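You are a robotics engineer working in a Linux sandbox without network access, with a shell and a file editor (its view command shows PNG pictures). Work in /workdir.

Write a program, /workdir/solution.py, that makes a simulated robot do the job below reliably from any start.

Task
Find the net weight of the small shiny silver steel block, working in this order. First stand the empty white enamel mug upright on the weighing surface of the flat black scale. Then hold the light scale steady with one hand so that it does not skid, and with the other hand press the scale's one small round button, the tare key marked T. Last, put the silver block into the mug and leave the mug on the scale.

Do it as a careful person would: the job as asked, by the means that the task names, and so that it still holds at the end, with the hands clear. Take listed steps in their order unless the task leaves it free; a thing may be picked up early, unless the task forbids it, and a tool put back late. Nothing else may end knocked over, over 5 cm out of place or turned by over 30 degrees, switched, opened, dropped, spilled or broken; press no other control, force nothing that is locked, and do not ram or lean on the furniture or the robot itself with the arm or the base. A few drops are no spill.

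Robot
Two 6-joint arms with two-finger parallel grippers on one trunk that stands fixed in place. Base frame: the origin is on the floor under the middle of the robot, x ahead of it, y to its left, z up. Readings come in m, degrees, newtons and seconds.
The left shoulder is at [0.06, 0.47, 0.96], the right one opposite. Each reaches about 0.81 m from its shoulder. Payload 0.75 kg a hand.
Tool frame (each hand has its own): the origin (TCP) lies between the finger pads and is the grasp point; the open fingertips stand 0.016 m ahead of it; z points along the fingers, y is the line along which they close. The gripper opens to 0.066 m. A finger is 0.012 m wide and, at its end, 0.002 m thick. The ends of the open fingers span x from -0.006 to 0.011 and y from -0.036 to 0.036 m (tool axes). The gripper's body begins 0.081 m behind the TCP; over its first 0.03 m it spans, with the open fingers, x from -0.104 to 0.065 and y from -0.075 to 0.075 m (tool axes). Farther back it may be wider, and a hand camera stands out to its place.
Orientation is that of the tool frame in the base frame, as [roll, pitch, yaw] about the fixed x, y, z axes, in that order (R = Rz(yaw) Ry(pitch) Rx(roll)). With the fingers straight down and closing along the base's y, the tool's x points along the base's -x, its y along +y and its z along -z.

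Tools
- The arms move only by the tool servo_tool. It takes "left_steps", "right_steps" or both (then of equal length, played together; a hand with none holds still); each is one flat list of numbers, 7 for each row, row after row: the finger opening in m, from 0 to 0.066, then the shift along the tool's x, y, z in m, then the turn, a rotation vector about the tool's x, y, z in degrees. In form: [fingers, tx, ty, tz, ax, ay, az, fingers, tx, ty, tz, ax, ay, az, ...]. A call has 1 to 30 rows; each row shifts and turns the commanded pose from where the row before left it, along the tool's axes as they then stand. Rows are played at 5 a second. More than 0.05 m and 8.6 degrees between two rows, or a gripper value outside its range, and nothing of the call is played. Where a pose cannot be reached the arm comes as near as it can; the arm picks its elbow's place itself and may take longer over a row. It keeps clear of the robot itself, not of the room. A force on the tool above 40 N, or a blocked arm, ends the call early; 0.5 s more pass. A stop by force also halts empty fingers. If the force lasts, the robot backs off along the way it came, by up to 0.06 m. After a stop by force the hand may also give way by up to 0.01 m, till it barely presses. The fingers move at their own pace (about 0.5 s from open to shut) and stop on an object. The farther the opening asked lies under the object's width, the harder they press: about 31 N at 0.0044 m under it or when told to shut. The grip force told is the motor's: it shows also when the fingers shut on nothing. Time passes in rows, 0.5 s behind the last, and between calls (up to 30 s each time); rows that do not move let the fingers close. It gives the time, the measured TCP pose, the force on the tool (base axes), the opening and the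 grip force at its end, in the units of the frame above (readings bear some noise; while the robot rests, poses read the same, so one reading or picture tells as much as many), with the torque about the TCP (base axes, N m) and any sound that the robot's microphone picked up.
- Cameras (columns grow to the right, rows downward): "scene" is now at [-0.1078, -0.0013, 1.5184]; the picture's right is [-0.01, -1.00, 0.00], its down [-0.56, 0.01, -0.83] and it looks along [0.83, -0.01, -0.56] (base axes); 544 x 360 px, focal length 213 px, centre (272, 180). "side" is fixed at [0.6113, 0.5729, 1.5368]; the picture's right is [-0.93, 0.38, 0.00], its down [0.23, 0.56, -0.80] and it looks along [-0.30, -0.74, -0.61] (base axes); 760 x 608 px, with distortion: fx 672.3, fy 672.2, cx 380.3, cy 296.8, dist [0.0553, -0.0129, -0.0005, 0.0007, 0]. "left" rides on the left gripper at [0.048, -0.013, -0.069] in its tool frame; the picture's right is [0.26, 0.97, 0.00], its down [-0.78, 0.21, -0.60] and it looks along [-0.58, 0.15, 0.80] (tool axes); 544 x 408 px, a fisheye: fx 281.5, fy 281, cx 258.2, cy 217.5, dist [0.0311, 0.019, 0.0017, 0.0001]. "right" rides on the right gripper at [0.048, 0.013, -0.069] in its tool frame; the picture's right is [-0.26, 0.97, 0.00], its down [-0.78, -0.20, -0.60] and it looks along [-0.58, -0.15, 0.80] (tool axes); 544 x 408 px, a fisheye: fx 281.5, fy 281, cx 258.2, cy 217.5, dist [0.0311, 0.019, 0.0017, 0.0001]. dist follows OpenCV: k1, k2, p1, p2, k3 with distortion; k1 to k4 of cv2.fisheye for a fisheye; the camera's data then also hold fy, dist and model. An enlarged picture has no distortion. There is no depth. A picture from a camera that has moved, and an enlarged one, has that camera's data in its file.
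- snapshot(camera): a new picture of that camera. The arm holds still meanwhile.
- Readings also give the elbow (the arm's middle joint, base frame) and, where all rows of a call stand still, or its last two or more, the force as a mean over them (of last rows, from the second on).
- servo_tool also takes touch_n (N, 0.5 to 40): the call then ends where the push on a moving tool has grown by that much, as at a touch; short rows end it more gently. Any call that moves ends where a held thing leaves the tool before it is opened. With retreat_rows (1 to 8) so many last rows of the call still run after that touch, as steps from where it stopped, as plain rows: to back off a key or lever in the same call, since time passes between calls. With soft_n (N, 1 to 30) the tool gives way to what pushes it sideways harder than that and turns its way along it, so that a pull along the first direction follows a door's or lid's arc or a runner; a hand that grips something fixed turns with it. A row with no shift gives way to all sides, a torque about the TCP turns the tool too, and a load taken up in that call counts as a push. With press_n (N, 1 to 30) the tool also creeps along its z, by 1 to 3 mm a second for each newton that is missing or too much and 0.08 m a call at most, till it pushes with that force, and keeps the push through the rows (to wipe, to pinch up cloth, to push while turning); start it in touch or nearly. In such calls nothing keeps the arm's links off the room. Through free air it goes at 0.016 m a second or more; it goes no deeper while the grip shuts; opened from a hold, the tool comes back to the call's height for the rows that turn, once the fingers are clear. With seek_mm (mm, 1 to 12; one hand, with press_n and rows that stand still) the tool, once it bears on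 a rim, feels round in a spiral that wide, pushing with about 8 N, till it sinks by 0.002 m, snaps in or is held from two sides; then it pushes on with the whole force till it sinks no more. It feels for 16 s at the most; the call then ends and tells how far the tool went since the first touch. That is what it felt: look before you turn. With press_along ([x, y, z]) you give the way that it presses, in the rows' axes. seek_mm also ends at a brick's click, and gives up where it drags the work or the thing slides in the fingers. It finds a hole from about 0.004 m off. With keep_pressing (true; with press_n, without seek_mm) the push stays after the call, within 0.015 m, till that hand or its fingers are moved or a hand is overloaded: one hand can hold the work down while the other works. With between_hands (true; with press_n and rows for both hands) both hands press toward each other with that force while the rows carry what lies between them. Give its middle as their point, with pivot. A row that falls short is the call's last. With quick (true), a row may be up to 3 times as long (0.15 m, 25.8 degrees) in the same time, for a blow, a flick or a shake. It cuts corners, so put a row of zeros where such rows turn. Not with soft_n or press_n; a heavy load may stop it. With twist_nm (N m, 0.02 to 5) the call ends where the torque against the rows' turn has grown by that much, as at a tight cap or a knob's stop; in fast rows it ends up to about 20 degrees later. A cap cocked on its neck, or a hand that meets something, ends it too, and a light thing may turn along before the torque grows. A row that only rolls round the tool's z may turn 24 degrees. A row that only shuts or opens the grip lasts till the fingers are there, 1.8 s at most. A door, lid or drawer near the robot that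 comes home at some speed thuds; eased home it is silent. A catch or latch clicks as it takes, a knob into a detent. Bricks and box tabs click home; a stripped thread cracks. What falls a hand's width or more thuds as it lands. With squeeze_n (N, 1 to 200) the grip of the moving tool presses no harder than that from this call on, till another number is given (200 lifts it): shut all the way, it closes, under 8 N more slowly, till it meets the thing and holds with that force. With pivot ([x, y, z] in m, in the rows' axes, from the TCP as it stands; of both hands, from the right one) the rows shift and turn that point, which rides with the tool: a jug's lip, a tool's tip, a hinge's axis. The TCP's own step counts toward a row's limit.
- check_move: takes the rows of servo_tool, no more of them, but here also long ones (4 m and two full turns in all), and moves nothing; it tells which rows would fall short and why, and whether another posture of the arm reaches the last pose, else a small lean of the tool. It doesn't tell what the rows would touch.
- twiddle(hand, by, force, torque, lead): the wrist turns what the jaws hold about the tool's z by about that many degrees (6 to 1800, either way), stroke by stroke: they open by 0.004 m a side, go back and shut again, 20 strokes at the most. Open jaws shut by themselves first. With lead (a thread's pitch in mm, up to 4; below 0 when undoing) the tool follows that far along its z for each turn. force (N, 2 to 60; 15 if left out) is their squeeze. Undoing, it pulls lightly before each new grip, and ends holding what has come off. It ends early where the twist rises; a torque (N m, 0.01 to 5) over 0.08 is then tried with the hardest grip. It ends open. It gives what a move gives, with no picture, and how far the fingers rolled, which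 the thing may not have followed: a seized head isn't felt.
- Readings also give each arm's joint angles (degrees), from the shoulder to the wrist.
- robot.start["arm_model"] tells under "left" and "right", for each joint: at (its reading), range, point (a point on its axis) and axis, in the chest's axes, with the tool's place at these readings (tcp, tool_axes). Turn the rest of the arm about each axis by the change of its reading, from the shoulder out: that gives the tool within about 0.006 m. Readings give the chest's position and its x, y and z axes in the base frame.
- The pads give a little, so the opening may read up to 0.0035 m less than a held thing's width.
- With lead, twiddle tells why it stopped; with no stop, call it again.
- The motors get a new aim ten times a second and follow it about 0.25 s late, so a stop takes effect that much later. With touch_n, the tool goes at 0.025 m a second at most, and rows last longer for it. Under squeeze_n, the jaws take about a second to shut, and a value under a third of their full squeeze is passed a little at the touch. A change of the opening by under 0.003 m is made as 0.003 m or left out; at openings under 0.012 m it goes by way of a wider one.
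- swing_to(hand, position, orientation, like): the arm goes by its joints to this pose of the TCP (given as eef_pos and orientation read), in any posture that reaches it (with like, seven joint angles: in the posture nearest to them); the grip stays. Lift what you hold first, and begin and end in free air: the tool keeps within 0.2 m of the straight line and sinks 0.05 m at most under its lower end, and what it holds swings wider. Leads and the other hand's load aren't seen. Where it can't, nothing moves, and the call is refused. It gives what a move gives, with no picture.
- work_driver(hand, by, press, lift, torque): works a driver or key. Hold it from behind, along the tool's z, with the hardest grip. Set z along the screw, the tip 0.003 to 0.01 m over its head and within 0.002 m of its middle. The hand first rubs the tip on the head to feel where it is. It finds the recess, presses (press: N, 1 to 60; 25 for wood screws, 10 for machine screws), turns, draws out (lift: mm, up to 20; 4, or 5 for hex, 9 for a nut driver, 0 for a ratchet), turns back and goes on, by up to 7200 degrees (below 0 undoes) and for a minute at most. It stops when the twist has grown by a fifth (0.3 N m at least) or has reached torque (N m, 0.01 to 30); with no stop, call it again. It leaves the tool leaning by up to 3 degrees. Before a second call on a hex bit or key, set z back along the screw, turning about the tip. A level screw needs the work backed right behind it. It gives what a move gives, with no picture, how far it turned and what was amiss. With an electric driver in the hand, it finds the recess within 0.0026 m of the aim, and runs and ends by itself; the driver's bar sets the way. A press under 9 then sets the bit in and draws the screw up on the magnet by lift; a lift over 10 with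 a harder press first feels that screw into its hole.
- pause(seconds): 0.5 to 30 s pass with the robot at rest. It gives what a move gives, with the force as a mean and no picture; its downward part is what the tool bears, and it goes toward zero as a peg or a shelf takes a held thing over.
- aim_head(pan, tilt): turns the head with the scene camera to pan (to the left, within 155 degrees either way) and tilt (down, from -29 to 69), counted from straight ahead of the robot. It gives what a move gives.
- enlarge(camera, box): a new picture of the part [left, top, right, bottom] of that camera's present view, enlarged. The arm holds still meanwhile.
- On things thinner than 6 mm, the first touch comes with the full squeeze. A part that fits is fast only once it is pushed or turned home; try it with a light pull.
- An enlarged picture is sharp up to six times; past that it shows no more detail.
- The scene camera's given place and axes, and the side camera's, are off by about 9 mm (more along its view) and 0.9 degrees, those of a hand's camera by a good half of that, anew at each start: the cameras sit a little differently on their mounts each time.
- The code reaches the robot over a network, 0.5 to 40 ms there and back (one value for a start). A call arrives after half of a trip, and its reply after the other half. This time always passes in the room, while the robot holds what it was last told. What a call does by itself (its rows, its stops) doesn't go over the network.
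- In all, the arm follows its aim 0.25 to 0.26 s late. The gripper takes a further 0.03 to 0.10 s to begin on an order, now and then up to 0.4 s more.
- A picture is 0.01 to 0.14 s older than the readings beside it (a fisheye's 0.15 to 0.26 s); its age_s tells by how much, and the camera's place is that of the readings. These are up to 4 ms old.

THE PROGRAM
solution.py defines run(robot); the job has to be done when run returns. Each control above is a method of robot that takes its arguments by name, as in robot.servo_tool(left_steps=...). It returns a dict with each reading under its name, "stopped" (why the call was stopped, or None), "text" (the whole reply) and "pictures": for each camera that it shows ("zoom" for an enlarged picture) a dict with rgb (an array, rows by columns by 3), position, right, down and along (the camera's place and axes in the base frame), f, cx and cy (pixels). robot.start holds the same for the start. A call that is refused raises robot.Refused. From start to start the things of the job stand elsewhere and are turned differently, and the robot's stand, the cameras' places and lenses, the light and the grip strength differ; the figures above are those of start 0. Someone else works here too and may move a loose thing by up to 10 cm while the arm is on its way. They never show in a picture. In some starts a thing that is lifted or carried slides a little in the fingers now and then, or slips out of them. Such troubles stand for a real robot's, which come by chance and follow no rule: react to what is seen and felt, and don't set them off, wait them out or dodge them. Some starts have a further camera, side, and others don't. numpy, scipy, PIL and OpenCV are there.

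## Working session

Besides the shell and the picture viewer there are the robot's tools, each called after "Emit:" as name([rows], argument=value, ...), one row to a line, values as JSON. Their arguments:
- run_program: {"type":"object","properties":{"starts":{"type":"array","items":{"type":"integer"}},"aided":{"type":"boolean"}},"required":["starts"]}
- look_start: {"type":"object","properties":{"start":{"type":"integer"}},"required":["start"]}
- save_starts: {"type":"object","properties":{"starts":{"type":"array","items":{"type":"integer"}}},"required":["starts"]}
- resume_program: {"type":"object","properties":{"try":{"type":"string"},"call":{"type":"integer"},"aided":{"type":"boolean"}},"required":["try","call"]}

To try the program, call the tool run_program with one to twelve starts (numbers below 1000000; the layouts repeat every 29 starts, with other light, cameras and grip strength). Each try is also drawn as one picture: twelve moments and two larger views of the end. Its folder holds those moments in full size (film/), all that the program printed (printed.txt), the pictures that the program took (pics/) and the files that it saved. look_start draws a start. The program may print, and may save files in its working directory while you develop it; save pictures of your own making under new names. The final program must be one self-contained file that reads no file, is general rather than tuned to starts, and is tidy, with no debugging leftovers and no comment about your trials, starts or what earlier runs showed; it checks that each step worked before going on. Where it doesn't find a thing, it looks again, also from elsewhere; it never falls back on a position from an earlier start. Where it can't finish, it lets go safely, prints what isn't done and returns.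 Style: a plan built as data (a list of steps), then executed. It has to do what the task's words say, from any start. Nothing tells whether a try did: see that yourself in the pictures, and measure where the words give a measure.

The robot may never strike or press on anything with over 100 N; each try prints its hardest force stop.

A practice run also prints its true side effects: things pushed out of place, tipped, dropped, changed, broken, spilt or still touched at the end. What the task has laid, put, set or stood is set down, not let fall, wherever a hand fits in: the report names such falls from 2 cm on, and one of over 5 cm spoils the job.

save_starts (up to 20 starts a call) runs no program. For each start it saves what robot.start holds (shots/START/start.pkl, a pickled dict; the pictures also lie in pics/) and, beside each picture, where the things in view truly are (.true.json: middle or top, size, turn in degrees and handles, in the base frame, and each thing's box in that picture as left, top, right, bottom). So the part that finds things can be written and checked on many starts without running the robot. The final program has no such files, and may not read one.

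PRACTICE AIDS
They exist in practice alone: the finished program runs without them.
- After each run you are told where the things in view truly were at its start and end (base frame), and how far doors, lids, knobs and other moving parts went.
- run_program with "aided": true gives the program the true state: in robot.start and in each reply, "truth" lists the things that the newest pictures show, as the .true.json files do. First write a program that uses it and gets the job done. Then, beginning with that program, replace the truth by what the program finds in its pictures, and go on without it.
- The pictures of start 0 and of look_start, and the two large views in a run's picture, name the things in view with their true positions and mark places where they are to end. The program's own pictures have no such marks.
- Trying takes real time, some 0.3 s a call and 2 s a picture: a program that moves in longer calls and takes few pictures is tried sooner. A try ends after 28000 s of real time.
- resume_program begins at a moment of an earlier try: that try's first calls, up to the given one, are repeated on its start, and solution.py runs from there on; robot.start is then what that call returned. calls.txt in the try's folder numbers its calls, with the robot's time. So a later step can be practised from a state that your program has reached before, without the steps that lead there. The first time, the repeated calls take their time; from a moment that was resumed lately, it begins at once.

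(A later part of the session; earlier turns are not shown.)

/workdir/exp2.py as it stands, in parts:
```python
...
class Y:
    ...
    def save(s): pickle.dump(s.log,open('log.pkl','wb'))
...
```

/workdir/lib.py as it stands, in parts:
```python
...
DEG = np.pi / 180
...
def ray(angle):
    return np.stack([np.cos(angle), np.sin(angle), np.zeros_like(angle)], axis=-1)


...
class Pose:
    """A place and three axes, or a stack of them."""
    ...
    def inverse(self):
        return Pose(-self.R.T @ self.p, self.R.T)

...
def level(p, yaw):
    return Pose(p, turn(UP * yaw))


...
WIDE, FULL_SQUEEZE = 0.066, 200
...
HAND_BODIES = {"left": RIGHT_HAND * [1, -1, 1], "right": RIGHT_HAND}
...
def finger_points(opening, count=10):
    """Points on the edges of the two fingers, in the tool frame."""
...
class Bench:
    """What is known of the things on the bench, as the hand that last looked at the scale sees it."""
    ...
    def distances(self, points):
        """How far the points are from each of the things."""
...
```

View /tmp/b.png

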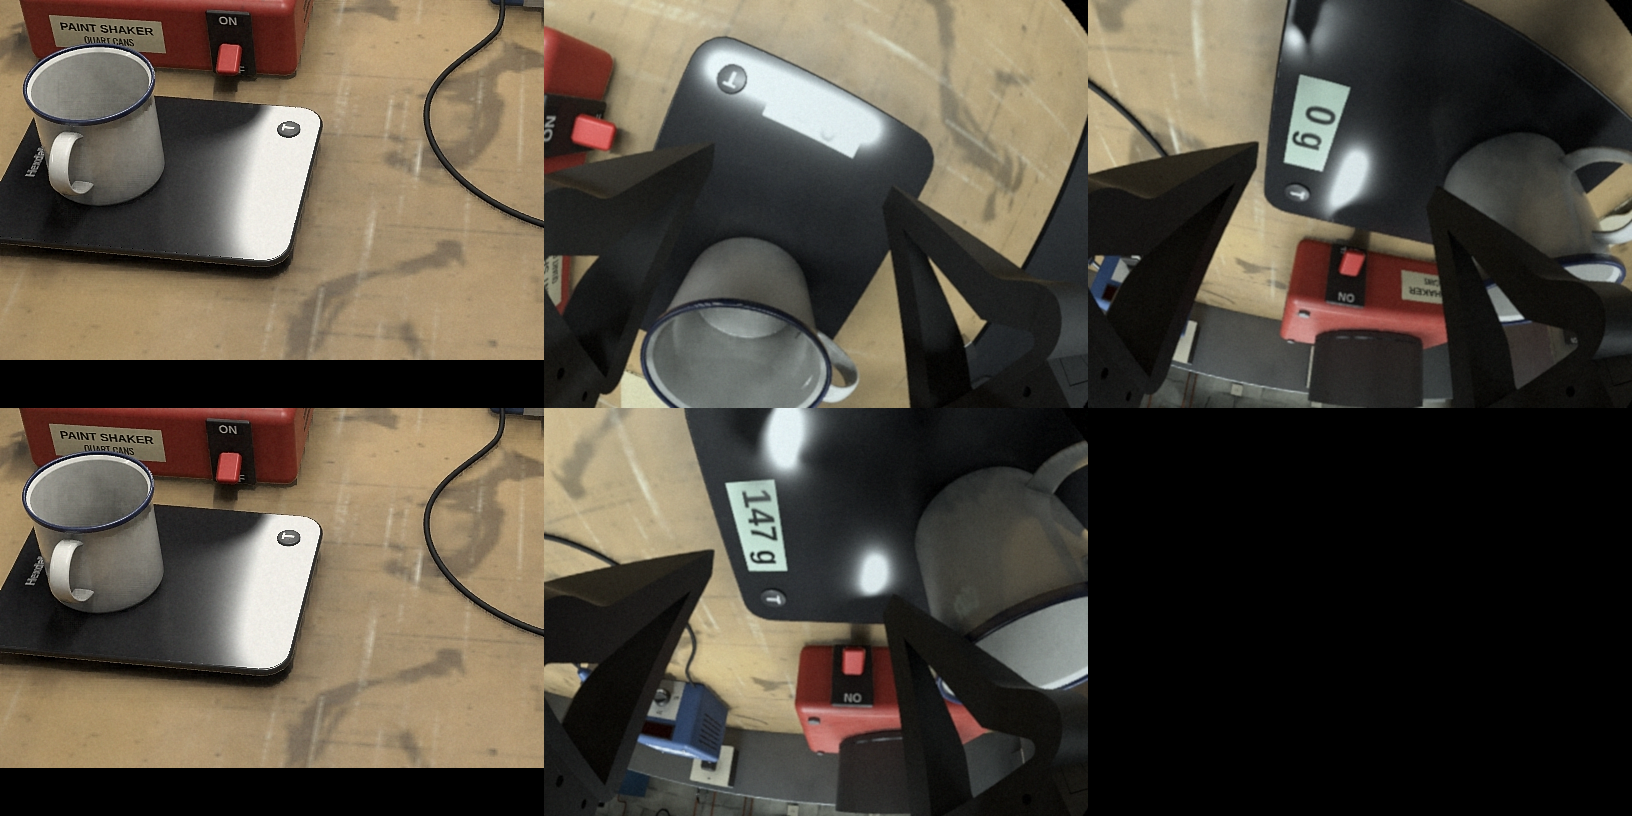

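```bash
cd /workdir && for d in runs/*_start*; do s=${d##*start}; w=$(grep -ho "net weight of [0-9-]* g" $d/printed.txt 2>/dev/null| tail -1); [ -n "$w" ] && echo "$((s%29)) $d $w"; done | grep -v "of 140 g"; echo ---; for d in runs/*_start*; do s=${d##*start}; [ $((s%29)) = 6 ] && echo "$d $(tail -1 $d/printed.txt | cut -c1-100)"; done; cat runs/034_start1021/pics/193_left.json; cat runs/034_start1021/pics/143_left.json; cat src/p3_bench.py
```

```text
3 runs/022_start61 net weight of 740 g
6 runs/034_start1021 net weight of 147 g
---
runs/022_start64 Done; the display shows a net weight of 140 g.
runs/025_start151 Done; the display shows a net weight of 140 g.
runs/026_start151 Done; the display shows a net weight of 140 g.
runs/027_start180 Done; the display shows a net weight of 140 g.
runs/034_start1021 Done; the display shows a net weight of 147 g.
{"position": [0.4469, 0.1961, 1.0357], "right": [0.135, 0.9895, -0.0512], "down": [0.5588, -0.0333, 0.8286], "along": [0.8182, -0.1404, -0.5575], "f": 281.5, "cx": 258.2, "cy": 217.5, "fy": 281.0, "dist": [0.0311, 0.019, 0.0017, 0.0001], "model": "fisheye", "age_s": 0.223}{"position": [0.4382, 0.1583, 1.0321], "right": [-0.2065, 0.9774, -0.047], "down": [0.5316, 0.1523, 0.8332], "along": [0.8215, 0.147, -0.5509], "f": 281.5, "cx": 258.2, "cy": 217.5, "fy": 281.0, "dist": [0.0311, 0.019, 0.0017, 0.0001], "model": "fisheye", "age_s": 0.225}

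# ------------------------------------------------------------------------------------------- bench

HOVER, MUG_HOVER = 0.045, 0.08
GRID_STEP = 0.01
GRID = BENCH_Z * UP + lattice(*(np.arange(*span, GRID_STEP) for span in ((0.2, 0.85), (-0.55, 0.6), (0, 0.3))))

Choice = namedtuple("Choice", "cost index")


def least(costs, count):
    """The indices of the least finite costs, that many at most."""
    return np.argsort(costs)[:min(count, np.isfinite(costs).sum())]


class Bench:
    """What is known of the things on the bench, as the hand that last looked at the scale sees it."""

    def __init__(self):
        self.poses, self.kinds = {}, {"scale": SCALE, "mug": MUG}
        self.end_evidence = 0.0
        self.grid_corner = GRID[0, 0, 0]
        self.to_clutter = self.to_bare_edge = np.ones(GRID.shape[:3])

    @property
    def z(self):
        return self.poses["scale"].p[2] - SCALE_SIZE[2] if "scale" in self.poses else BENCH_Z

    def shift(self, by):
        self.poses = {name: pose.shifted(by) for name, pose in self.poses.items()}
        self.grid_corner = self.grid_corner + by

    def without(self, name):
        rest = copy(self)
        rest.poses = {other: pose for other, pose in self.poses.items() if other != name}
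        return rest

    def on_scale(self, places):
        return (np.abs(self.poses["scale"].inverse()(places)[..., :2]) < SCALE_SIZE[:2] / 2).all(axis=-1)

    def ground(self, place):
        """The height of what a thing at this place stands on."""
        return self.z + SCALE_SIZE[2] * self.on_scale(place)

    def masked(self, view, *names):
        """A copy of the view that leaves out these things."""
        view = view.copy()
        for name in self.poses.keys() & names:
            outline, height = self.kinds[name].edges[0], self.kinds[name].size[2]
            top = self.poses[name](outline.points + 0.004 * outline.outward)
            view.hide(np.vstack([top + 0.003 * UP, top - height * UP]))
            if name == "mug":
                view.hide(self.poses[name](box_points((0.04, -0.013, -0.07), (0.08, 0.013, -0.005))))
        return view

    def hide_overhang(self, view):
        """Leaves out the parts of the scale's outline that have no bare top beside them."""
        outline = SCALE.edges[0]
        beside = self.poses["scale"](outline.points + 0.008 * outline.outward)
        for point in beside[self.lookup(self.to_bare_edge, beside) == 0]:
            view.hide(point + 0.015 * CORNERS)

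    def right_way_round(self, view, scale):
        """The scale's pose with the display at the end that this and all earlier pictures speak for."""
        ends = [scale, scale * level((0, 0, 0), np.pi)]
        if "scale" in self.poses and np.cos(scale.yaw - self.poses["scale"].yaw) < 0:
            ends.reverse()
        total = self.end_evidence + display_evidence(view, ends[0]) - display_evidence(view, ends[1])
        self.end_evidence = abs(total)
        return ends[int(total < 0)]

    def map_clutter(self, view):
        """Takes as clutter whatever could stand, from the bench up, behind the bulky things in the view."""
        mark_bench(view)
        cells = GRID.reshape(len(GRID), -1, 3)
        bulky, bare = (view.at(name, cells).reshape(GRID.shape[:3]) > 0.5 for name in ("bulky", "bare"))
        standing = np.cumprod(bulky, axis=2).astype(bool)
        standing[-1, -1] = True
        self.grid_corner = GRID[0, 0, 0]
        self.to_clutter = GRID_STEP * distance_transform_edt(~standing)
        self.to_bare_edge = GRID_STEP * distance_transform_edt(bare[:, :, :1])

    def lookup(self, table, points):
        cells = np.moveaxis((points - self.grid_corner) / GRID_STEP, -1, 0)
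        return map_coordinates(table, cells, order=1, mode="nearest")

    def clutter_gap(self, points):
        return self.lookup(self.to_clutter, points)

    def distances(self, points):
        """How far the points are from each of the things."""
        found = {"bench": points[..., 2] - self.z}
        for name, pose in self.poses.items():
            local, size = pose.inverse()(points), self.kinds[name].size
            if name == "mug":
                found["mug"] = np.hypot(np.maximum(apart(local, 0) - MUG_OUTER, 0), np.maximum(local[..., 2], 0))
                found["handle"] = box_distance(local, (0.059, 0, -0.038), np.array([0.017, 0.009, 0.03]))
            else:
                found[name] = box_distance(local, -UP * size[2] / 2, size / 2)
        return found

    def blindness(self, cameras, target):
        """The cost of the mug standing between each camera and the target."""
        if target is None or "mug" not in self.poses or apart(self.poses["mug"].p, target) < MUG_OUTER:
            return 0
        return 5 * np.maximum(1 - self.distances(np.linspace(target, cameras, 12))["mug"].min(axis=0) / 0.03, 0)

    def crowding(self, arm, poses, opening, touched=(), other=None):
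        """The cost of how near the arm comes to things, in the poses and on its way down to them."""
        stages = (poses, backed_off(poses, HOVER), arm.within_reach(poses.shifted(0.09 * UP), EASY_REACH))
        fingers, rest = map(np.hstack, zip(*(arm.shape(stage, opening) for stage in stages)))
        cost = np.zeros(len(poses.p))
        for points, comfort, exempt in ((fingers, 0.012, ("bench", *touched)), (rest, 0.025, ())):
            for name, distance in self.distances(points).items():
                if name not in exempt:
                    room = comfort / 2 if name == "bench" else comfort
                    cost += 5 * ramp(distance.min(axis=1), room, room / 7)
            overlap = np.maximum(1 - self.clutter_gap(points) / (comfort + 0.015), 0) ** 2
            cost += 6 * overlap.max(axis=1) + 30 * overlap.mean(axis=1)
            if other is not None:
                gap = cKDTree(other).query(points, distance_upper_bound=0.08)[0].min(axis=1)
                cost += 4 * ramp(gap.clip(0, 1), 0.07, 0.025)
        return cost

    def cheapest(self, arm, poses, cost, opening, hover=HOVER, watch=None, **surroundings):
        """The pose with the least sum of the given cost, the arm's strain, its camera's blindness and its crowding."""
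        cost = cost + arm.effort(poses, hover) + self.blindness(backed_off(poses, hover)(arm.mount.pose.p), watch)
        order = least(cost, len(cost))
        best = Choice(np.inf, 0)
        for first in range(0, len(order), 150):
            chunk = order[first:first + 150]
            if cost[chunk[0]] >= best.cost:
                break
            total = cost[chunk] + self.crowding(arm, poses[chunk], opening, **surroundings)
            best = min(best, Choice(total.min(), chunk[total.argmin()]))
        return best


# ---------------------------------------------------------------------------------------- planning

HEADINGS = np.arange(0, 360, 10) * DEG
RELEASE_PLAY = 0.006
SLIM = 0.03  # stands for the opening of fingers that come down shut
LEANING_REACH = 0.75  # from the shoulder to the fingertips, as seen from above
MARGIN_SPOTS = box_points(SCALE_MARGIN - [0.012, 0.011, 0], SCALE_MARGIN + [0.012, 0.011, 0], (3, 3, 1))

# Grips are tool poses in the frame of the thing that they hold. A move's goal is a tool pose in the frame of
# the scale, or of the mug where the block goes into it. Holds, presses and pushes are in the scale's frame too.
Grips = namedtuple("Grips", "poses widths opening cost")
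Move = namedtuple("Move", "cost arm grip width opening goal")
Tare = namedtuple("Tare", "cost holder hold pinched presser press")
Push = namedtuple("Push", "cost start way")


def plan_view(bench, arm, target, distance, shunned):
    """A pose from which the hand's camera sees the target steeply, and not as from the shunned places; or None."""
    heading, pitch, slant, farther = combinations(HEADINGS[::2], np.arange(-20, 61, 10) * DEG,
                                                  np.array([15, 22, 29]) * DEG, [1, 1.25, 1.6, 2.1])
    sight = np.column_stack([-np.sin(slant), 0 * slant, np.cos(slant)])
    poses = anchored(attitude(heading, pitch), arm.mount.pose.p + sight * distance * farther[:, None], target)
    sides = unit(poses(arm.mount.pose.p) - target)
    cost = 8 * ramp(angle_between(sides, UP), 0, 75 * DEG) + 1.5 * (farther - 1)
    cost += ramp(poses.p[:, 2], target[2] + 0.08, target[2] + 0.04)
    for place in shunned:
        cost += 12 * np.maximum(1 - angle_between(sides, unit(place - target)) / (40 * DEG), 0)
    choice = bench.cheapest(arm, poses, cost, WIDE, hover=0, watch=target)
    return poses[choice.index] if choice.cost < np.inf else None


def rim_grips():
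    """Pinches of the mug's wall, with the part of the fingers below the rim centred on the tangent."""
    heading, pitch, side = combinations(HEADINGS, np.array([-24, -12, 0, 12, 22, 30, 37]) * DEG, [1, -1])
    R = attitude(heading, pitch)
    tips = 0.04 * side[:, None] * R[..., 1] + (0.0215 * np.tan(pitch) - 0.002)[:, None] * ray(heading) - 0.022 * UP
    return Grips(anchored(R, TIP, tips), np.full(len(R), 0.006), 0.044, (pitch / (30 * DEG)) ** 2)


def block_grips(size):
    """Grips across the block; slanted ones let it hang lower than the fingers later on."""
    quarter, pitch = combinations(np.arange(4), np.array([-40, -25, 0, 25, 38, 50]) * DEG)
    heading, slant = quarter * np.pi / 2, np.sin(pitch)
    tips = -0.004 * slant[:, None] * ray(heading) + (0.005 * np.abs(slant) - 0.012)[:, None] * UP
    widths, opening = size[1 - quarter % 2], min(size[1] + 0.028, WIDE)
    return Grips(anchored(attitude(heading, pitch), TIP, tips), widths, opening, 60 * (widths - size[1]))


def usable_grips(bench, arm, name):
    """The grips by which the arm can take a thing, with all that they cost."""
    grips = rim_grips() if name == "mug" else block_grips(bench.kinds[name].size)
    poses = bench.poses[name] * grips.poses
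    cost = grips.cost + arm.effort(poses, HOVER)
    usable = np.isfinite(cost)
    if usable.any():
        touched = [name, "scale"] if bench.on_scale(bench.poses[name].p) else [name]
        cost[usable] += bench.crowding(arm, poses[usable], grips.opening, touched)
    usable = np.isfinite(cost)
    return Grips(grips.poses[usable], grips.widths[usable], grips.opening, cost[usable])


def plan_move(bench, arm, name, spots, spot_cost):
    """The best way for the arm to take a thing and stand it on one of the spots, turned any way."""
    grips = usable_grips(bench, arm, name)
    slants = grips.poses.R[:, 2, 0].round(2)
    shortlist = [i for slant in np.unique(slants) for i in least(np.where(slants == slant, grips.cost, np.inf), 6)]
    grip, spot, yaw = combinations(shortlist, least(spot_cost, 30), HEADINGS)
    if not len(grip):
        return Move(np.inf, arm, *[None] * 4)
    R = turn(UP * yaw[:, None])
    tops = spots[spot] + UP * bench.kinds[name].size[2]
    goals = Pose(tops + (R @ grips.poses.p[grip][..., None])[..., 0], R @ grips.poses.R[grip])
    cost, rest = grips.cost[grip] + spot_cost[spot], bench.without(name)
    if name == "mug":
        handles = tops + 0.075 * ray(yaw) - 0.05 * UP
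        cost += 2 * ramp(apart(handles, bench.poses["scale"](SCALE_KEY)), 0.12, 0)
        cost += 3 * ramp(np.minimum(rest.clutter_gap(handles), 0.03), 0.03, -0.001)
    cost, i = rest.cheapest(arm, goals, cost, grips.opening)
    goal = bench.poses["scale"].inverse() * goals[i]
    return Move(cost, arm, grips.poses[grip[i]], grips.widths[grip[i]], grips.opening, goal)


def plan_mug_to_pan(bench, arm):
    """The mug goes near the middle of the pan, drawn away from the key if a hand has to reach past it."""
    scale, away = bench.poses["scale"], unit((SCALE_PAN - SCALE_KEY) * [1, 1, 0])
    radius, angle = combinations([0, 0.01, 0.018], bearing(away) + np.arange(0, 360, 45) * DEG)
    offsets = np.unique(radius[:, None] * ray(angle), axis=0)
    ideal = 0.018 * away * (apart(scale(SCALE_KEY), arm.shoulder) > apart(scale(SCALE_PAN), arm.shoulder) + 0.03)
    return plan_move(bench, arm, "mug", scale(SCALE_PAN + offsets), 1.5 * (apart(offsets, ideal) / 0.019) ** 2)


def plan_hand_over(bench, arm, name, taker):
    """A move of the thing to a free spot where the other arm reaches it well; the mug may wait on the scale."""
    spots = GRID[::2, ::2, 0].reshape(-1, 3) - GRID[0, 0, 0] + bench.grid_corner
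    radius = bench.kinds[name].size[0] / 2
    cost = 3 * ramp(bench.lookup(bench.to_bare_edge, spots) - radius, 0.04, 0.0)
    for other, distance in bench.without(name).distances(spots + 0.01 * UP).items():
        if other != "bench":
            cost += 3 * ramp(distance - radius, 0.04, 0.012)
    if name == "mug":
        local = box_points([-0.036, -0.055, 0], [0.036, 0.061, 0], (5, 7, 1))
        spots = np.vstack([spots, bench.poses["scale"](local)])
        cost = np.append(cost, 1 + ramp(apart(local, SCALE_KEY) - radius, 0.05, 0.025))
    cost += sum(3 * ramp(apart(spots, each.shoulder), 0.5, 0.7) for each in (arm, taker))
    return plan_move(bench, arm, name, spots, cost)


def lowest_fit(grip, width, size, pitch):
    """The tool's place, from the middle of the rim, that brings a held block lowest into the mug at heading nil."""
    R = attitude(0.0, pitch)
    fingers = finger_points(width + RELEASE_PLAY, 50).reshape(-1, 3) @ R.T
    block = grip.inverse()(box_points(-size / [2, 2, 1], size * [0.5, 0.5, 0])) @ R.T
    way_out = backed_off(Pose(R=R), 1).p
    for rim in np.arange(block[:, 2].min() + MUG_DEPTH - 0.004, block[:, 2].mean(), -0.002):
        inside = np.vstack([fingers[fingers[:, 2] < rim], block])
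        entering = inside + np.maximum(rim - inside[:, 2:], 0) * way_out / way_out[2]
        middle, radius = cv2.minEnclosingCircle(np.vstack([inside, entering])[:, :2].astype(np.float32))
        if radius < MUG_INNER - 0.0015:
            return -np.array([*middle, rim]), MUG_DEPTH - rim + block[:, 2].mean() - BLOCK_SIZES[0][2] / 2
    return 0 * UP, np.inf


def plan_block_to_mug(bench, arm):
    """The grip on the block and the pose in the mug that leave it the least way to fall."""
    grips, pitches = usable_grips(bench, arm, "block"), np.arange(-32, 41, 8) * DEG
    if not len(grips.cost):
        return Move(np.inf, arm, *[None] * 4)
    fits = [lowest_fit(grip, width, bench.kinds["block"].size, pitch)
            for grip, width in zip(grips.poses, grips.widths) for pitch in pitches]
    grip, pitch, heading = combinations(np.arange(len(grips.cost)), pitches, HEADINGS)
    places, falls = (np.repeat(values, len(HEADINGS), axis=0) for values in zip(*fits))
    places = (turn(UP * heading[:, None]) @ places[..., None])[..., 0]
    goals = Pose(bench.poses["mug"].p + places, attitude(heading, pitch))
    cost = grips.cost[grip] + 6 * ramp(falls, 0.015, 0.052)
    cost, i = bench.without("block").cheapest(arm, goals, cost, 0.03, hover=MUG_HOVER, touched=["mug"])
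    goal = bench.poses["mug"].inverse() * goals[i]
    return Move(cost, arm, grips.poses[grip[i]], grips.widths[grip[i]], grips.opening, goal)


def fingertip_poses(points, banks):
    """Poses with the lowest edge of the shut fingers at each of the points, and the cost of their lean."""
    pitches = np.array([-30, -20, -10, 0, 10, 20, 30, 38, 45, 51, 56, 60]) * DEG
    point, heading, pitch, bank = combinations(np.arange(len(points)), HEADINGS, pitches, banks)
    R = attitude(heading, pitch, bank)
    edges = TIP + np.clip(pitch / (10 * DEG), -1, 1)[:, None] * [0.005, 0, 0]
    return anchored(R, edges, points[point]), 3 * ramp(angle_between(R[..., 2], -UP), 0, 62 * DEG), points[point]


def margin_holds():
    """Fingertips pressed on the margin beside the display, where nothing is weighed, grouped by their lean."""
    poses, cost, points = fingertip_poses(MARGIN_SPOTS, [0])
    cost += ramp(apart(points, SCALE_MARGIN), 0, 0.017)
    sector = np.round(bearing(poses.R[..., 2]) / (45 * DEG)) % 8
    return [(poses[sector == k], cost[sector == k], False) for k in range(8)]


def corner_holds():
    """Pinches across each corner of the scale's plate; they are less firm, but do not weigh on it either."""
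    skew, pitch = combinations(np.arange(-20, 21, 5) * DEG, np.arange(0, 57, 8) * DEG)
    cut = ray(45 * DEG - skew)
    d = (0.011 - 0.01 * np.sin(pitch)) / (np.cos(pitch) + 0.379 * np.sin(pitch))
    touch = np.column_stack([-0.0014 - 0.379 * d, 0 * d, TIP[2] - d])
    cost = 5 + 2 * (skew / (20 * DEG)) ** 2 + (pitch / (50 * DEG)) ** 2
    return [(anchored(attitude(bearing(-signs * cut[:, [1, 0, 2]]), pitch), touch,
                      signs * (SCALE_SIZE / 2 - 0.001 - 0.0235 * cut) - 0.002 * UP), cost, True) for signs in CORNERS]


def plan_tare(bench, holder, presser):
    """The best way for one hand to hold the scale and for the other to get at the key."""
    scale = bench.poses["scale"]
    at_key = {"watch": scale(SCALE_KEY), "touched": ["scale"]}
    presses, press_cost, _ = fingertip_poses(SCALE_KEY[None], np.arange(-30, 31, 15) * DEG)
    alone = bench.cheapest(presser, scale * presses, press_cost, SLIM, **at_key).cost
    best = Tare(np.inf, holder, None, False, presser, None)
    for holds, cost, pinched in margin_holds() + corner_holds():
        opening = WIDE if pinched else SLIM
        if cost.min() + alone < best.cost:
            hold = bench.cheapest(holder, scale * holds, cost, opening, touched=["scale"])
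            if hold.cost + alone < best.cost:
                other = np.vstack(holder.shape(scale * holds[hold.index], opening))
                press = bench.cheapest(presser, scale * presses, press_cost, SLIM, other=other, **at_key)
                total = hold.cost + press.cost
                if total < best.cost:
                    best = Tare(total, holder, holds[hold.index], pinched, presser, presses[press.index])
    return best


def way_into_reach(bench, arm):
    """The way from the nearest place where the arm could hold or press the scale to the end of its reach."""
    places = bench.poses["scale"](np.vstack([SCALE_KEY, MARGIN_SPOTS, CORNERS * (SCALE_SIZE / 2 - 0.015)]))
    nearest = places[apart(places, arm.shoulder).argmin()]
    return apart(nearest, arm.shoulder) - LEANING_REACH, ray(bearing(arm.shoulder - nearest))


def plan_push(bench, arm, taker):
    """A short push on the middle of one of the scale's sides that brings it within the taker's reach."""
    scale, (lack, direction) = bench.poses["scale"], way_into_reach(bench, taker)
    rest, best = bench.without("scale"), Push(np.inf, None, None)
    for inward in ray(np.arange(4) * 90 * DEG):
        gain = direction @ scale.R @ inward
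        if gain > 0.5:
            way = inward * np.clip(lack / gain + 0.015, 0.01, 0.04)
            outline = scale(SCALE.edges[0].points + way - 0.005 * UP)
            room = min(distance.min() for distance in rest.distances(outline).values())
            poses, cost, _ = fingertip_poses((-inward * (SCALE_SIZE / 2 + 0.022) - 0.012 * UP)[None], [0])
            cost += 10 * (1 - gain) + 5 * ramp(room, 0.008, 0) + 5 * ramp(rest.clutter_gap(outline).min(), 0.01, -0.005)
            choice = bench.cheapest(arm, scale * poses, cost, 0.0)
            if choice.cost < best.cost:
                start = poses[choice.index]
                gap = bench.distances((scale * start)(finger_points(0.0, 40).reshape(-1, 3)))["scale"].min()
                best = Push(choice.cost, start, way + gap * inward)
    return best
```

```bash
cd /workdir && cat src/p2_arm.py
```

```text
# -------------------------------------------------------------------------------------------- arms

SHOULDERS = {"left": np.array([0.06, 0.47, 0.96]), "right": np.array([0.06, -0.47, 0.96])}
UPPER_ARM, FOREARM, HAND = 0.3059, 0.30, 0.20
EASY_REACH, FULL_REACH = 0.572, 0.600  # from the shoulder to the wrist
WIDE, FULL_SQUEEZE = 0.066, 200
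TIP = np.array([0.0035, 0.0, 0.016])
TRAVEL_Z = 1.06
RIGHT_HAND = np.vstack([
    box_points((-0.019, -0.075, -0.102), (0.019, 0.075, -0.075), (2, 9, 2)),     # the fingers' rail
    box_points((0.044, 0.005, -0.094), (0.064, 0.025, -0.075)),                  # the camera
    box_points((-0.112, -0.025, -0.14), (-0.035, 0.025, -0.092), (4, 3, 2)),     # the bracket opposite it
    box_points((-0.035, -0.035, -0.23), (0.035, 0.035, -0.11), (3, 3, 4))])      # the wrist
HAND_BODIES = {"left": RIGHT_HAND * [1, -1, 1], "right": RIGHT_HAND}

# Angles run from the base's swing over shoulder, elbow, forearm twist and wrist bend to the tool's roll.
Posture = namedtuple("Posture", "angles wrist elbow axes stretch")


def ramp(value, easy, limit):
    """A cost that is nil up to easy, one at the limit and endless past it."""
    part = (value - easy) / (limit - easy)
    return np.where(part > 1, np.inf, np.maximum(part, 0) ** 2)


def attitude(heading, pitch=0.0, bank=0.0):
    """Tool axes with the fingers down and the camera behind them, then leaned ahead and aside."""
    angles = np.stack(np.broadcast_arrays(heading, -pitch, bank), axis=-1)
    return Rotation.from_euler("ZYX", angles).as_matrix() * [-1, 1, -1]


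def finger_points(opening, count=10):
    """Points on the edges of the two fingers, in the tool frame."""
    d = 0.07 * np.linspace(0, 1, count) ** 1.3
    front, back, thickness = 0.0085 + 0.198 * d, -0.0014 - 0.379 * d, 0.0014 + np.minimum(0.445 * d, 0.03)
    edges = [(front, 0), (back, 0.108 * d), (front, thickness), (back, thickness)]
    return np.array([np.vstack([np.column_stack(np.broadcast_arrays(x, s * (opening / 2 + y), TIP[2] - d))
                                for x, y in edges]) for s in (1, -1)])


def backed_off(pose, distance):
    """The pose that far back on the way in, which runs between the vertical and the fingers."""
    return pose.shifted(distance * unit(UP - pose.R[..., 2]))


class Arm:
    """One arm. Its readings come from the motors, so poses are corrected by the joint offsets learnt from pictures."""

    def __init__(self, robot, side):
        self.robot, self.side, self.shoulder = robot, side, SHOULDERS[side]
        self.clicks = 0
        self.take(robot.start)
        self.aim, self.opening, self.squeeze = self.reading, self.width, FULL_SQUEEZE
        self.offsets, self.doubt = np.zeros(5), np.diag(np.array([0.7, 2.5, 2, 2, 3]) * DEG) ** 2
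        picture = robot.start["pictures"][side]
        self.mount = Fit(self.reading.inverse() * camera_of(picture), 0, 0, None)
        self.calibrate(picture)
        self.home = Pose(self.shoulder + [0.19, 0, 0.2], attitude(0.0))

    def take(self, reply):
        angles = Rotation.from_euler("xyz", reply[self.side + "_orientation"], degrees=True)
        self.reading, self.width = Pose(reply[self.side + "_eef_pos"], angles.as_matrix()), reply[self.side + "_width"]
        self.clicks += "click" in reply["text"].partition("heard")[2]

    # The model; it takes one pose or a stack of them.

    def posture(self, pose):
        wrist = pose.p - HAND * pose.R[..., 2]
        span = wrist - self.shoulder
        stretch = np.linalg.norm(span, axis=-1)
        fold = np.arccos(np.clip((stretch ** 2 - UPPER_ARM ** 2 - FOREARM ** 2) / (2 * UPPER_ARM * FOREARM), -1, 1))
        lean = angle_between(unit(span), UP) - np.arctan2(FOREARM * np.sin(fold), UPPER_ARM + FOREARM * np.cos(fold))
        forearm = Rotation.from_euler("ZY", np.stack([bearing(span), lean + fold], axis=-1)).as_matrix()
        hand = np.swapaxes(forearm, -1, -2) @ pose.R
        angles = [bearing(span), lean, fold, bearing(hand[..., 2]), angle_between(hand[..., 2], UP),
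                  np.arctan2(hand[..., 2, 1], -hand[..., 2, 0])]
        hinge = unit(np.cross(forearm[..., 2], pose.R[..., 2]))
        axes = np.stack(np.broadcast_arrays(UP, forearm[..., 1], forearm[..., 2], hinge, pose.R[..., 2]), axis=-1)
        return Posture(np.stack(angles, axis=-1), wrist, wrist - FOREARM * forearm[..., 2], axes, stretch)

    def pose_at(self, angles):
        swing, lean, fold, *hand = angles
        upper, forearm = (Rotation.from_euler("ZY", [swing, pitch]).as_matrix() for pitch in (lean, lean + fold))
        R = forearm @ Rotation.from_euler("ZYZ", hand).as_matrix()
        return Pose(self.shoulder + UPPER_ARM * upper[:, 2] + FOREARM * forearm[:, 2] + HAND * R[:, 2], R)

    @property
    def pose(self):
        return Pose(self.reading.p, turn(self.posture(self.reading).axes @ self.offsets) @ self.reading.R)

    @property
    def camera(self):
        return self.pose * self.mount.pose

    def command_for(self, pose):
        return Pose(pose.p, turn(-self.posture(pose).axes @ self.offsets) @ pose.R)

    def neutral(self, place):
        return attitude(bearing(place - self.shoulder))

    def deflection(self, pose):
        """The turn from the attitude in which the wrist is not twisted; paths are straight in it."""
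        return turn_of(np.swapaxes(self.neutral(pose.p), -1, -2) @ pose.R)

    def within_reach(self, pose, reach=FULL_REACH):
        span = pose.p - HAND * pose.R[..., 2] - self.shoulder
        flat = span * [1, 1, 0]
        excess = np.linalg.norm(flat, axis=-1) - np.sqrt(np.maximum(reach ** 2 - span[..., 2] ** 2, 0.01))
        return pose.shifted(-unit(flat) * np.maximum(excess, 0)[..., None])

    def outstretched(self, pose):
        return self.posture(pose).stretch > EASY_REACH - 0.027

    def strain(self, pose):
        """How near the pose is to the ends of the joints' ranges."""
        command = self.command_for(pose)
        joints = self.posture(command)
        twist, bend, roll = np.abs(np.moveaxis(joints.angles[..., 3:], -1, 0)) / DEG
        roll = np.maximum(roll, np.linalg.norm(self.deflection(command), axis=-1) / DEG)
        return (2 * ramp(joints.stretch, 0.53, FULL_REACH) + 6 * ramp(joints.stretch, EASY_REACH, FULL_REACH - 0.002)
                + ramp(joints.stretch, 0.32, 0.2) + ramp(bend, 105, 122) + ramp(bend, 30, 10)
                + ramp(twist, 40, 100) + ramp(roll, 90, 165))

    def effort(self, pose, hover):
        """The strain in the pose and on the way in to it."""
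        return 0.7 * self.strain(pose) + 0.5 * self.strain(backed_off(pose, hover))

    def shape(self, pose, opening):
        """Points on the fingers, and on the rest of the hand and the forearm."""
        joints = self.posture(pose)
        line = np.moveaxis(np.linspace(joints.wrist, joints.elbow, 7), 0, -2)
        forearm = [line + 0.035 * side[..., None, :] for side in (UP, -UP, joints.axes[..., 1], -joints.axes[..., 1])]
        rest = np.concatenate([pose(HAND_BODIES[self.side]), *forearm], axis=-2)
        return pose(finger_points(opening).reshape(-1, 3)), rest

    # Looking.

    def calibrate(self, picture):
        if self.width > WIDE - 0.002 and self.mount.share < 0.9:
            self.mount = max(self.mount, fit_mount(picture, self.mount.pose, self.width), key=lambda f: f.count)

    def view(self):
        self.take(self.robot.pause(seconds=0.5))
        picture = self.robot.snapshot(camera=self.side)["pictures"][self.side]
        self.calibrate(picture)
        view = View(picture, self.camera)
        for finger in finger_points(self.width):
            view.hide(self.pose(finger))
        return view

    def lean_doubt(self):
        axes = self.posture(self.reading).axes
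        return np.sqrt(np.diag(axes @ self.doubt @ axes.T)[:2].max()) + 0.3 * DEG

    def learn_lean(self, seen, yaw):
        """Updates the joint offsets from the fit of a level thing of known yaw; slanted sights count less."""
        axes = self.posture(self.reading).axes
        slant = np.sin(angle_between(unit(self.camera.p - seen.pose.p), UP))
        noise = 2 * seen.covariance[3:, 3:] + np.diag(np.array([0.3, 0.3, 1.5]) * DEG + 1.5 * DEG * slant ** 2) ** 2
        gain = self.doubt @ axes.T @ np.linalg.inv(axes @ self.doubt @ axes.T + noise)
        self.offsets += gain @ turn_of(turn(UP * yaw) @ seen.pose.R.T)
        self.doubt -= gain @ axes @ self.doubt

    # Moving.

    def between(self, start, goal, pace):
        """Commands from start to goal, at most pace and 7 degrees apart."""
        def at(parts):
            places = start.p + parts[:, None] * (goal.p - start.p)
            turns = self.deflection(start) + parts[:, None] * (self.deflection(goal) - self.deflection(start))
            reach = np.interp(parts, [0, 1], [self.posture(end).stretch for end in (start, goal)])
            return self.within_reach(Pose(places, self.neutral(places) @ turn(turns)), np.maximum(reach, EASY_REACH))

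        parts = np.linspace(0, 1, 101)
        fine = at(parts)
        moves = np.linalg.norm(np.diff(fine.p, axis=0), axis=1) / pace
        turns = np.linalg.norm(turn_of(fine.R[1:] @ np.swapaxes(fine.R[:-1], 1, 2)), axis=1) / (7 * DEG)
        effort = np.cumsum([0, *np.maximum(moves, turns) + 1e-9])
        return list(at(np.interp(np.linspace(0, effort[-1], int(effort[-1]) + 2)[1:], effort, parts)))

    def joint_by_joint(self, goal):
        """Commands to the goal in which the shoulder and the elbow first both lift and then both lower."""
        start = self.posture(self.aim)
        now, end = start.angles[1:3], self.posture(goal).angles[1:3]
        top, slack = np.minimum(now, end), np.array([2, 0.7]) * DEG
        stations, commands = [now, now - slack, top - slack, top, end], []
        for first, last in zip(stations, stations[1:]):
            for joints in [*np.linspace(first, last, int(np.abs(last - first).max() / DEG) + 2)[1:], last, last]:
                wrist = self.posture(self.pose_at([start.angles[0], *joints, *start.angles[3:]])).wrist
                commands.append(self.aim.shifted(wrist - start.wrist))
        return commands + self.between(commands[-1], goal, 0.02)

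    def play(self, commands, **options):
        """Plays the commands.

        Where the shoulder and the elbow of an outstretched arm turn against each other, their friction can read as
        an overload; the arm then goes on joint by joint.
        """
        stops = 0
        while commands:
            rows = []
            for command in commands[:30]:
                step, self.aim = self.aim.inverse() * command, command
                rows += [np.clip(self.opening, 0, WIDE), *step.p, *turn_of(step.R) / DEG]
            reply = self.robot.servo_tool(**{self.side + "_steps": [float(v) for v in rows]}, **options)
            self.take(reply)
            if not reply["stopped"]:
                commands = commands[30:]
                continue
            self.aim, stops, by_force = self.reading, stops + 1, "force" in reply["stopped"]
            if by_force:
                self.swing(self.reading.shifted(0.012 * UP), reply[self.side + "_joint angles"])
            if stops > 2 or not (by_force and self.outstretched(self.reading)):
                raise Setback(f"the {self.side} arm was stopped: {reply['stopped']}")
            nearest = np.argmin([np.linalg.norm(command.p - self.aim.p) for command in commands[:30]])
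            goal, *rest = list(dropwhile(self.outstretched, commands[nearest + 1:])) or commands[-1:]
            commands = self.joint_by_joint(goal) + rest

    def swing(self, command, like):
        """Sets the command outright; after a stop it is known only roughly, as the arm has sagged since."""
        angles = Rotation.from_matrix(command.R).as_euler("xyz", degrees=True).tolist()
        self.take(self.robot.swing_to(hand=self.side, position=command.p.tolist(), orientation=angles, like=like))
        self.aim = command

    def go(self, *stations, pace=0.04):
        """Moves the command through the stations, with a short halt at each so as not to cut corners."""
        commands = []
        for station in stations:
            commands += commands[-1:] * 2 + self.between((commands or [self.aim])[-1], station, pace)
        self.play(commands)

    def raised(self, pose):
        lowest = min(points[:, 2].min() for points in self.shape(pose, WIDE))
        return self.within_reach(pose.shifted(UP * max(TRAVEL_Z - lowest, 0)), EASY_REACH)

    def travel(self, goal, opening=None, pace=0.04):
        """Goes up, across above everything and down to the goal."""
        self.opening = self.opening if opening is None else opening
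        self.go(self.raised(self.aim), self.raised(self.command_for(goal)), pace=pace)
        self.nudge(goal, pace)

    def nudge(self, goal, pace=0.012):
        """Moves to a near goal, allowing for how each soft joint trails its command in the way that it has to turn."""
        goal = self.within_reach(self.command_for(goal))
        wanted, now, aimed = (self.posture(pose).angles for pose in (goal, self.reading, self.aim))
        lag, lever = aimed - now, apart(self.reading.p, self.shoulder)
        forward = np.maximum(lag, np.array([0.1, -0.5, 0, 0.1, 0.1, 0.1]) * DEG)
        backward = np.minimum(lag, np.array([-0.1, -3.3 * lever, -0.7, -0.1, -0.2, -0.1]) * DEG)
        lag = np.select([wanted - now > 0.1 * DEG, wanted - now < -0.1 * DEG], [forward, backward], lag)
        taut = self.between(self.aim, self.pose_at(now + lag), 0.04)
        self.play(taut + self.between(taut[-1], self.pose_at(wanted + lag), pace))

    def settle(self):
        """Centres the command in the play of the joints' friction, so that the arm does not creep."""
        lag = np.array([0, -0.2 - 2 * apart(self.reading.p, self.shoulder), -0.4, 0, 0, 0]) * DEG
        self.go(self.pose_at(self.posture(self.reading).angles + lag))

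    @property
    def bearing_on(self):
        """How far the hand is above its command; it hangs below it unless something bears it."""
        return self.reading.p[2] - self.aim.p[2]

    def height_over(self, goal):
        return (self.pose(TIP) - goal(TIP))[2]

    def approach(self, goal, stages=(0.025, 0.01, 0.003, 0)):
        """Creeps down to the goal until it is there or touches something; returns the height that it lacks."""
        climb = (backed_off(goal, 1).p - goal.p)[2]
        for stage in stages:
            for _ in range(2 if stage else 5):
                way = self.height_over(goal) / climb
                station = backed_off(goal, np.clip(way, -0.003, stage or max(way - 0.004, 0)))
                if np.linalg.norm(station(TIP) - self.pose(TIP)) < 0.0015 + 0.25 * stage or self.bearing_on > 0.003:
                    break
                self.nudge(station)
        return self.height_over(goal)

    def press(self, goal, depth, until_click=False):
        """Goes down on the goal in small steps until the command lies that deep under the hand; tells of a click."""
        clicks = self.clicks
        for _ in range(16):
            if self.bearing_on > depth or (until_click and self.clicks > clicks):
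                return self.clicks > clicks
            if self.height_over(goal) < -0.011:
                break
            aside = (goal(TIP) - self.pose(TIP)) * [1, 1, 0] * (self.bearing_on < 0)
            self.nudge(self.pose.shifted(unit(aside) * max(np.linalg.norm(aside) - 0.002, 0) - 0.003 * UP), pace=0.002)
        raise Setback(f"the {self.side} hand found nothing to press on")

    def grip(self, opening, squeeze=FULL_SQUEEZE):
        options = {} if squeeze == self.squeeze else {"squeeze_n": squeeze}
        self.opening, self.squeeze = opening, squeeze
        self.play([self.aim] * (3 if squeeze == FULL_SQUEEZE else 7), **options)

    def let_go(self):
        self.grip(min(self.width + 0.024, WIDE))

    @property
    def parked(self):
        return self.aim is self.home

    def park(self):
        """Withdraws to beside the shoulder, where the head's view of the bench is free."""
        if self.parked:
            return
        if self.aim.p[2] < TRAVEL_Z + 0.05:
            self.nudge(backed_off(self.pose, 0.05))
            self.go(self.raised(self.aim))
            self.opening = WIDE
            self.go(self.home)
        self.swing(self.home, like=[0, 0, 0, 70, 0, 110, 0])
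```

```bash
cd /workdir && sed -n 1,140p src/p1_vision.py; ls runs/034_start1021/film
```

```text
"""Weighs a steel block in a mug: mug onto the scale, hold the scale and tare it, block into the mug.

The head camera finds the things roughly; the hand that is about to touch one measures it again with
its own camera. Hand poses are chosen by search against a model of the arms and of the bench.
Lengths are in metres and angles in radians, in the base frame unless said otherwise.
"""
from collections import Counter, namedtuple
from copy import copy
from itertools import dropwhile, product

import cv2
import numpy as np
from scipy.ndimage import distance_transform_edt, gaussian_filter1d, map_coordinates
from scipy.spatial import cKDTree
from scipy.spatial.transform import Rotation

UP = np.array([0.0, 0.0, 1.0])
DEG = np.pi / 180
CORNERS = np.array([[1, 1, 0], [-1, 1, 0], [-1, -1, 0], [1, -1, 0]])
BENCH_Z = 0.90
WORK_MIDDLE = np.array([0.48, 0.05, BENCH_Z])
WORK_SPAN = (0.26, 0.42)

# A thing's own frame lies in the middle of its top; the mug's x points along its handle.
SCALE_SIZE = np.array([0.17, 0.22, 0.018])
SCALE_PAN = np.array([0.0, 0.018, 0.0])
SCALE_KEY = np.array([0.055, -0.086, 0.003])
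SCALE_MARGIN = np.array([-0.056, -0.084, 0.0])
SCALE_DISPLAY = np.array([0.0, -0.086, 0.0003])
MUG_OUTER, MUG_INNER, MUG_HEIGHT, MUG_DEPTH = 0.043, 0.039, 0.08, 0.0765
BLOCK_SIZES = ((0.04, 0.03, 0.015), (0.04, 0.015, 0.03), (0.03, 0.015, 0.04))


class Setback(Exception):
    """A step did not go as intended and has to be tried anew."""


# ---------------------------------------------------------------------------------------- geometry

def turn(vector):
    return Rotation.from_rotvec(vector).as_matrix()


def turn_of(matrix):
    return Rotation.from_matrix(matrix).as_rotvec()


def unit(v):
    return v / (np.linalg.norm(v, axis=-1, keepdims=True) + 1e-12)


def ray(angle):
    return np.stack([np.cos(angle), np.sin(angle), np.zeros_like(angle)], axis=-1)


def bearing(v):
    return np.arctan2(v[..., 1], v[..., 0])


def angle_between(a, b):
    return np.arccos(np.clip((a * b).sum(axis=-1), -1, 1))


def apart(a, b):
    """The distance between points as seen from above."""
    return np.linalg.norm((a - b)[..., :2], axis=-1)


class Pose:
    """A place and three axes, or a stack of them."""

    def __init__(self, p=(0, 0, 0), R=np.eye(3)):
        self.p, self.R = np.array(p, float), np.array(R, float)

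    def __call__(self, points):
        moved = np.asarray(points) @ np.swapaxes(self.R, -1, -2)
        return moved + (self.p[:, None] if self.p.ndim == 2 and moved.ndim == 3 else self.p)

    def __mul__(self, other):
        return Pose(self(other.p), self.R @ other.R)

    def __getitem__(self, index):
        return Pose(self.p[index], self.R[index])

    def inverse(self):
        return Pose(-self.R.T @ self.p, self.R.T)

    def shifted(self, by):
        return Pose(self.p + by, self.R)

    def nudged(self, x):
        return Pose(self.p + x[:3], turn(x[3:]) @ self.R)

    @property
    def yaw(self):
        return bearing(self.R[..., 0])


def level(p, yaw):
    return Pose(p, turn(UP * yaw))


def anchored(R, anchor, target):
    """The pose with axes R whose own point anchor lies at target."""
    return Pose(target - (R @ np.asarray(anchor)[..., None])[..., 0], R)


def combinations(*axes):
    """Every combination of the axes' values, as one flat array for each axis."""
    return [grid.ravel() for grid in np.meshgrid(*axes, indexing="ij")]


def lattice(*axes):
    return np.stack(np.meshgrid(*axes, indexing="ij"), axis=-1)


def box_points(low, high, counts=(2, 2, 2)):
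    return lattice(*map(np.linspace, np.broadcast_to(low, 3), high, counts)).reshape(-1, 3)


def box_distance(local, middle, half):
    q = np.abs(local - middle) - half
    return np.linalg.norm(np.maximum(q, 0), axis=-1) + np.minimum(q.max(axis=-1), 0)


# ------------------------------------------------------------------------------------------ vision

# An outline of a model: a step (sign 1: higher outside, -1: higher inside) or a ridge (sign 0) of at
# least the given contrast in one of a view's maps.
Edge = namedtuple("Edge", "channel sign contrast points outward along")
# A kind of thing is sought at these yaws and in these steps; that share of its visible outline has to fit, and it
# may stand askew by about that tilt.
Kind = namedtuple("Kind", "size edges yaws step share tilt")
Fit = namedtuple("Fit", "pose share count covariance")


def rounded_box(length, width, radius, step, middle=(0, 0, 0)):
    """Points on a level rounded rectangle, with their outward and running directions."""
    points, outward = [], []
    corners = CORNERS * [length / 2 - radius, width / 2 - radius, 0]
00_0s.png
01_17s.png
02_36s.png
03_47s.png
04_64s.png
05_83s.png
06_102s.png
07_123s.png
08_148s.png
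09_165s.png
10_207s.png
11_236s.png
```

```bash
cd /workdir && cat > t14.py <<'E'
import json,sys,numpy as np
from lib import *
def cam(f):
    j=json.load(open(f)); return Pose(j['position'],np.column_stack([j['right'],j['down'],j['along']]))
mount=Pose([0.048,-0.013,-0.069],np.column_stack([[0.26,0.97,0],[-0.78,0.21,-0.60],[-0.58,0.15,0.80]]))
U,_,Vt=np.linalg.svd(mount.R); mount.R=U@Vt
mug=np.array([0.514,0.278,0.998])-0.016*ray(np.array(176*DEG))
for n in ('139','143','193'):
    c=cam(f'runs/034_start1021/pics/{n}_left.json'); t=c*mount.inverse()
    b=Bench(); b.poses['mug']=level(mug,176*DEG)
    for nm,p in (('fingers',t(finger_points(WIDE,40).reshape(-1,3))),('body',t(HAND_BODIES['left']))):
        d=b.distances(p); print(n,nm,t.p.round(3),t.R[:,2].round(2),{k:round(v.min(),4) for k,v in d.items()})
E
python t14.py
```

```text
139 fingers [0.533 0.19  0.998] [ 0.06 -0.31 -0.95] {'bench': np.float64(0.0818), 'mug': np.float64(0.0317), 'handle': np.float64(0.0644)}
139 body [0.533 0.19  0.998] [ 0.06 -0.31 -0.95] {'bench': np.float64(0.149), 'mug': np.float64(0.0519), 'handle': np.float64(0.0672)}
143 fingers [0.507 0.171 0.984] [ 0.34  0.03 -0.94] {'bench': np.float64(0.0646), 'mug': np.float64(0.0188), 'handle': np.float64(0.0491)}
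143 body [0.507 0.171 0.984] [ 0.34  0.03 -0.94] {'bench': np.float64(0.1318), 'mug': np.float64(0.0604), 'handle': np.float64(0.0674)}
193 fingers [0.516 0.185 0.987] [ 0.32 -0.09 -0.94] {'bench': np.float64(0.0679), 'mug': np.float64(0.0005), 'handle': np.float64(0.0414)}
193 body [0.516 0.185 0.987] [ 0.32 -0.09 -0.94] {'bench': np.float64(0.1356), 'mug': np.float64(0.0556), 'handle': np.float64(0.0662)}
```

```bash
cd /workdir && cat > /tmp/stub.py <<'E'
import numpy as np
from PIL import Image
def run(robot):
    for k in range(3):
        r = robot.pause(seconds=2)
        print(r["text"][:600])
        p = robot.snapshot(camera="left")["pictures"]["left"]
        Image.fromarray(p["rgb"]).save(f"again{k}.png")
    robot.servo_tool(left_steps=[0.066, 0, 0, -0.01, 0, 0, 0] * 3)
    for k in range(3, 5):
        r = robot.pause(seconds=2)
        p = robot.snapshot(camera="left")["pictures"]["left"]
        Image.fromarray(p["rgb"]).save(f"again{k}.png")
E
cp /tmp/stub.py solution.py
```

```text
(no output)
```

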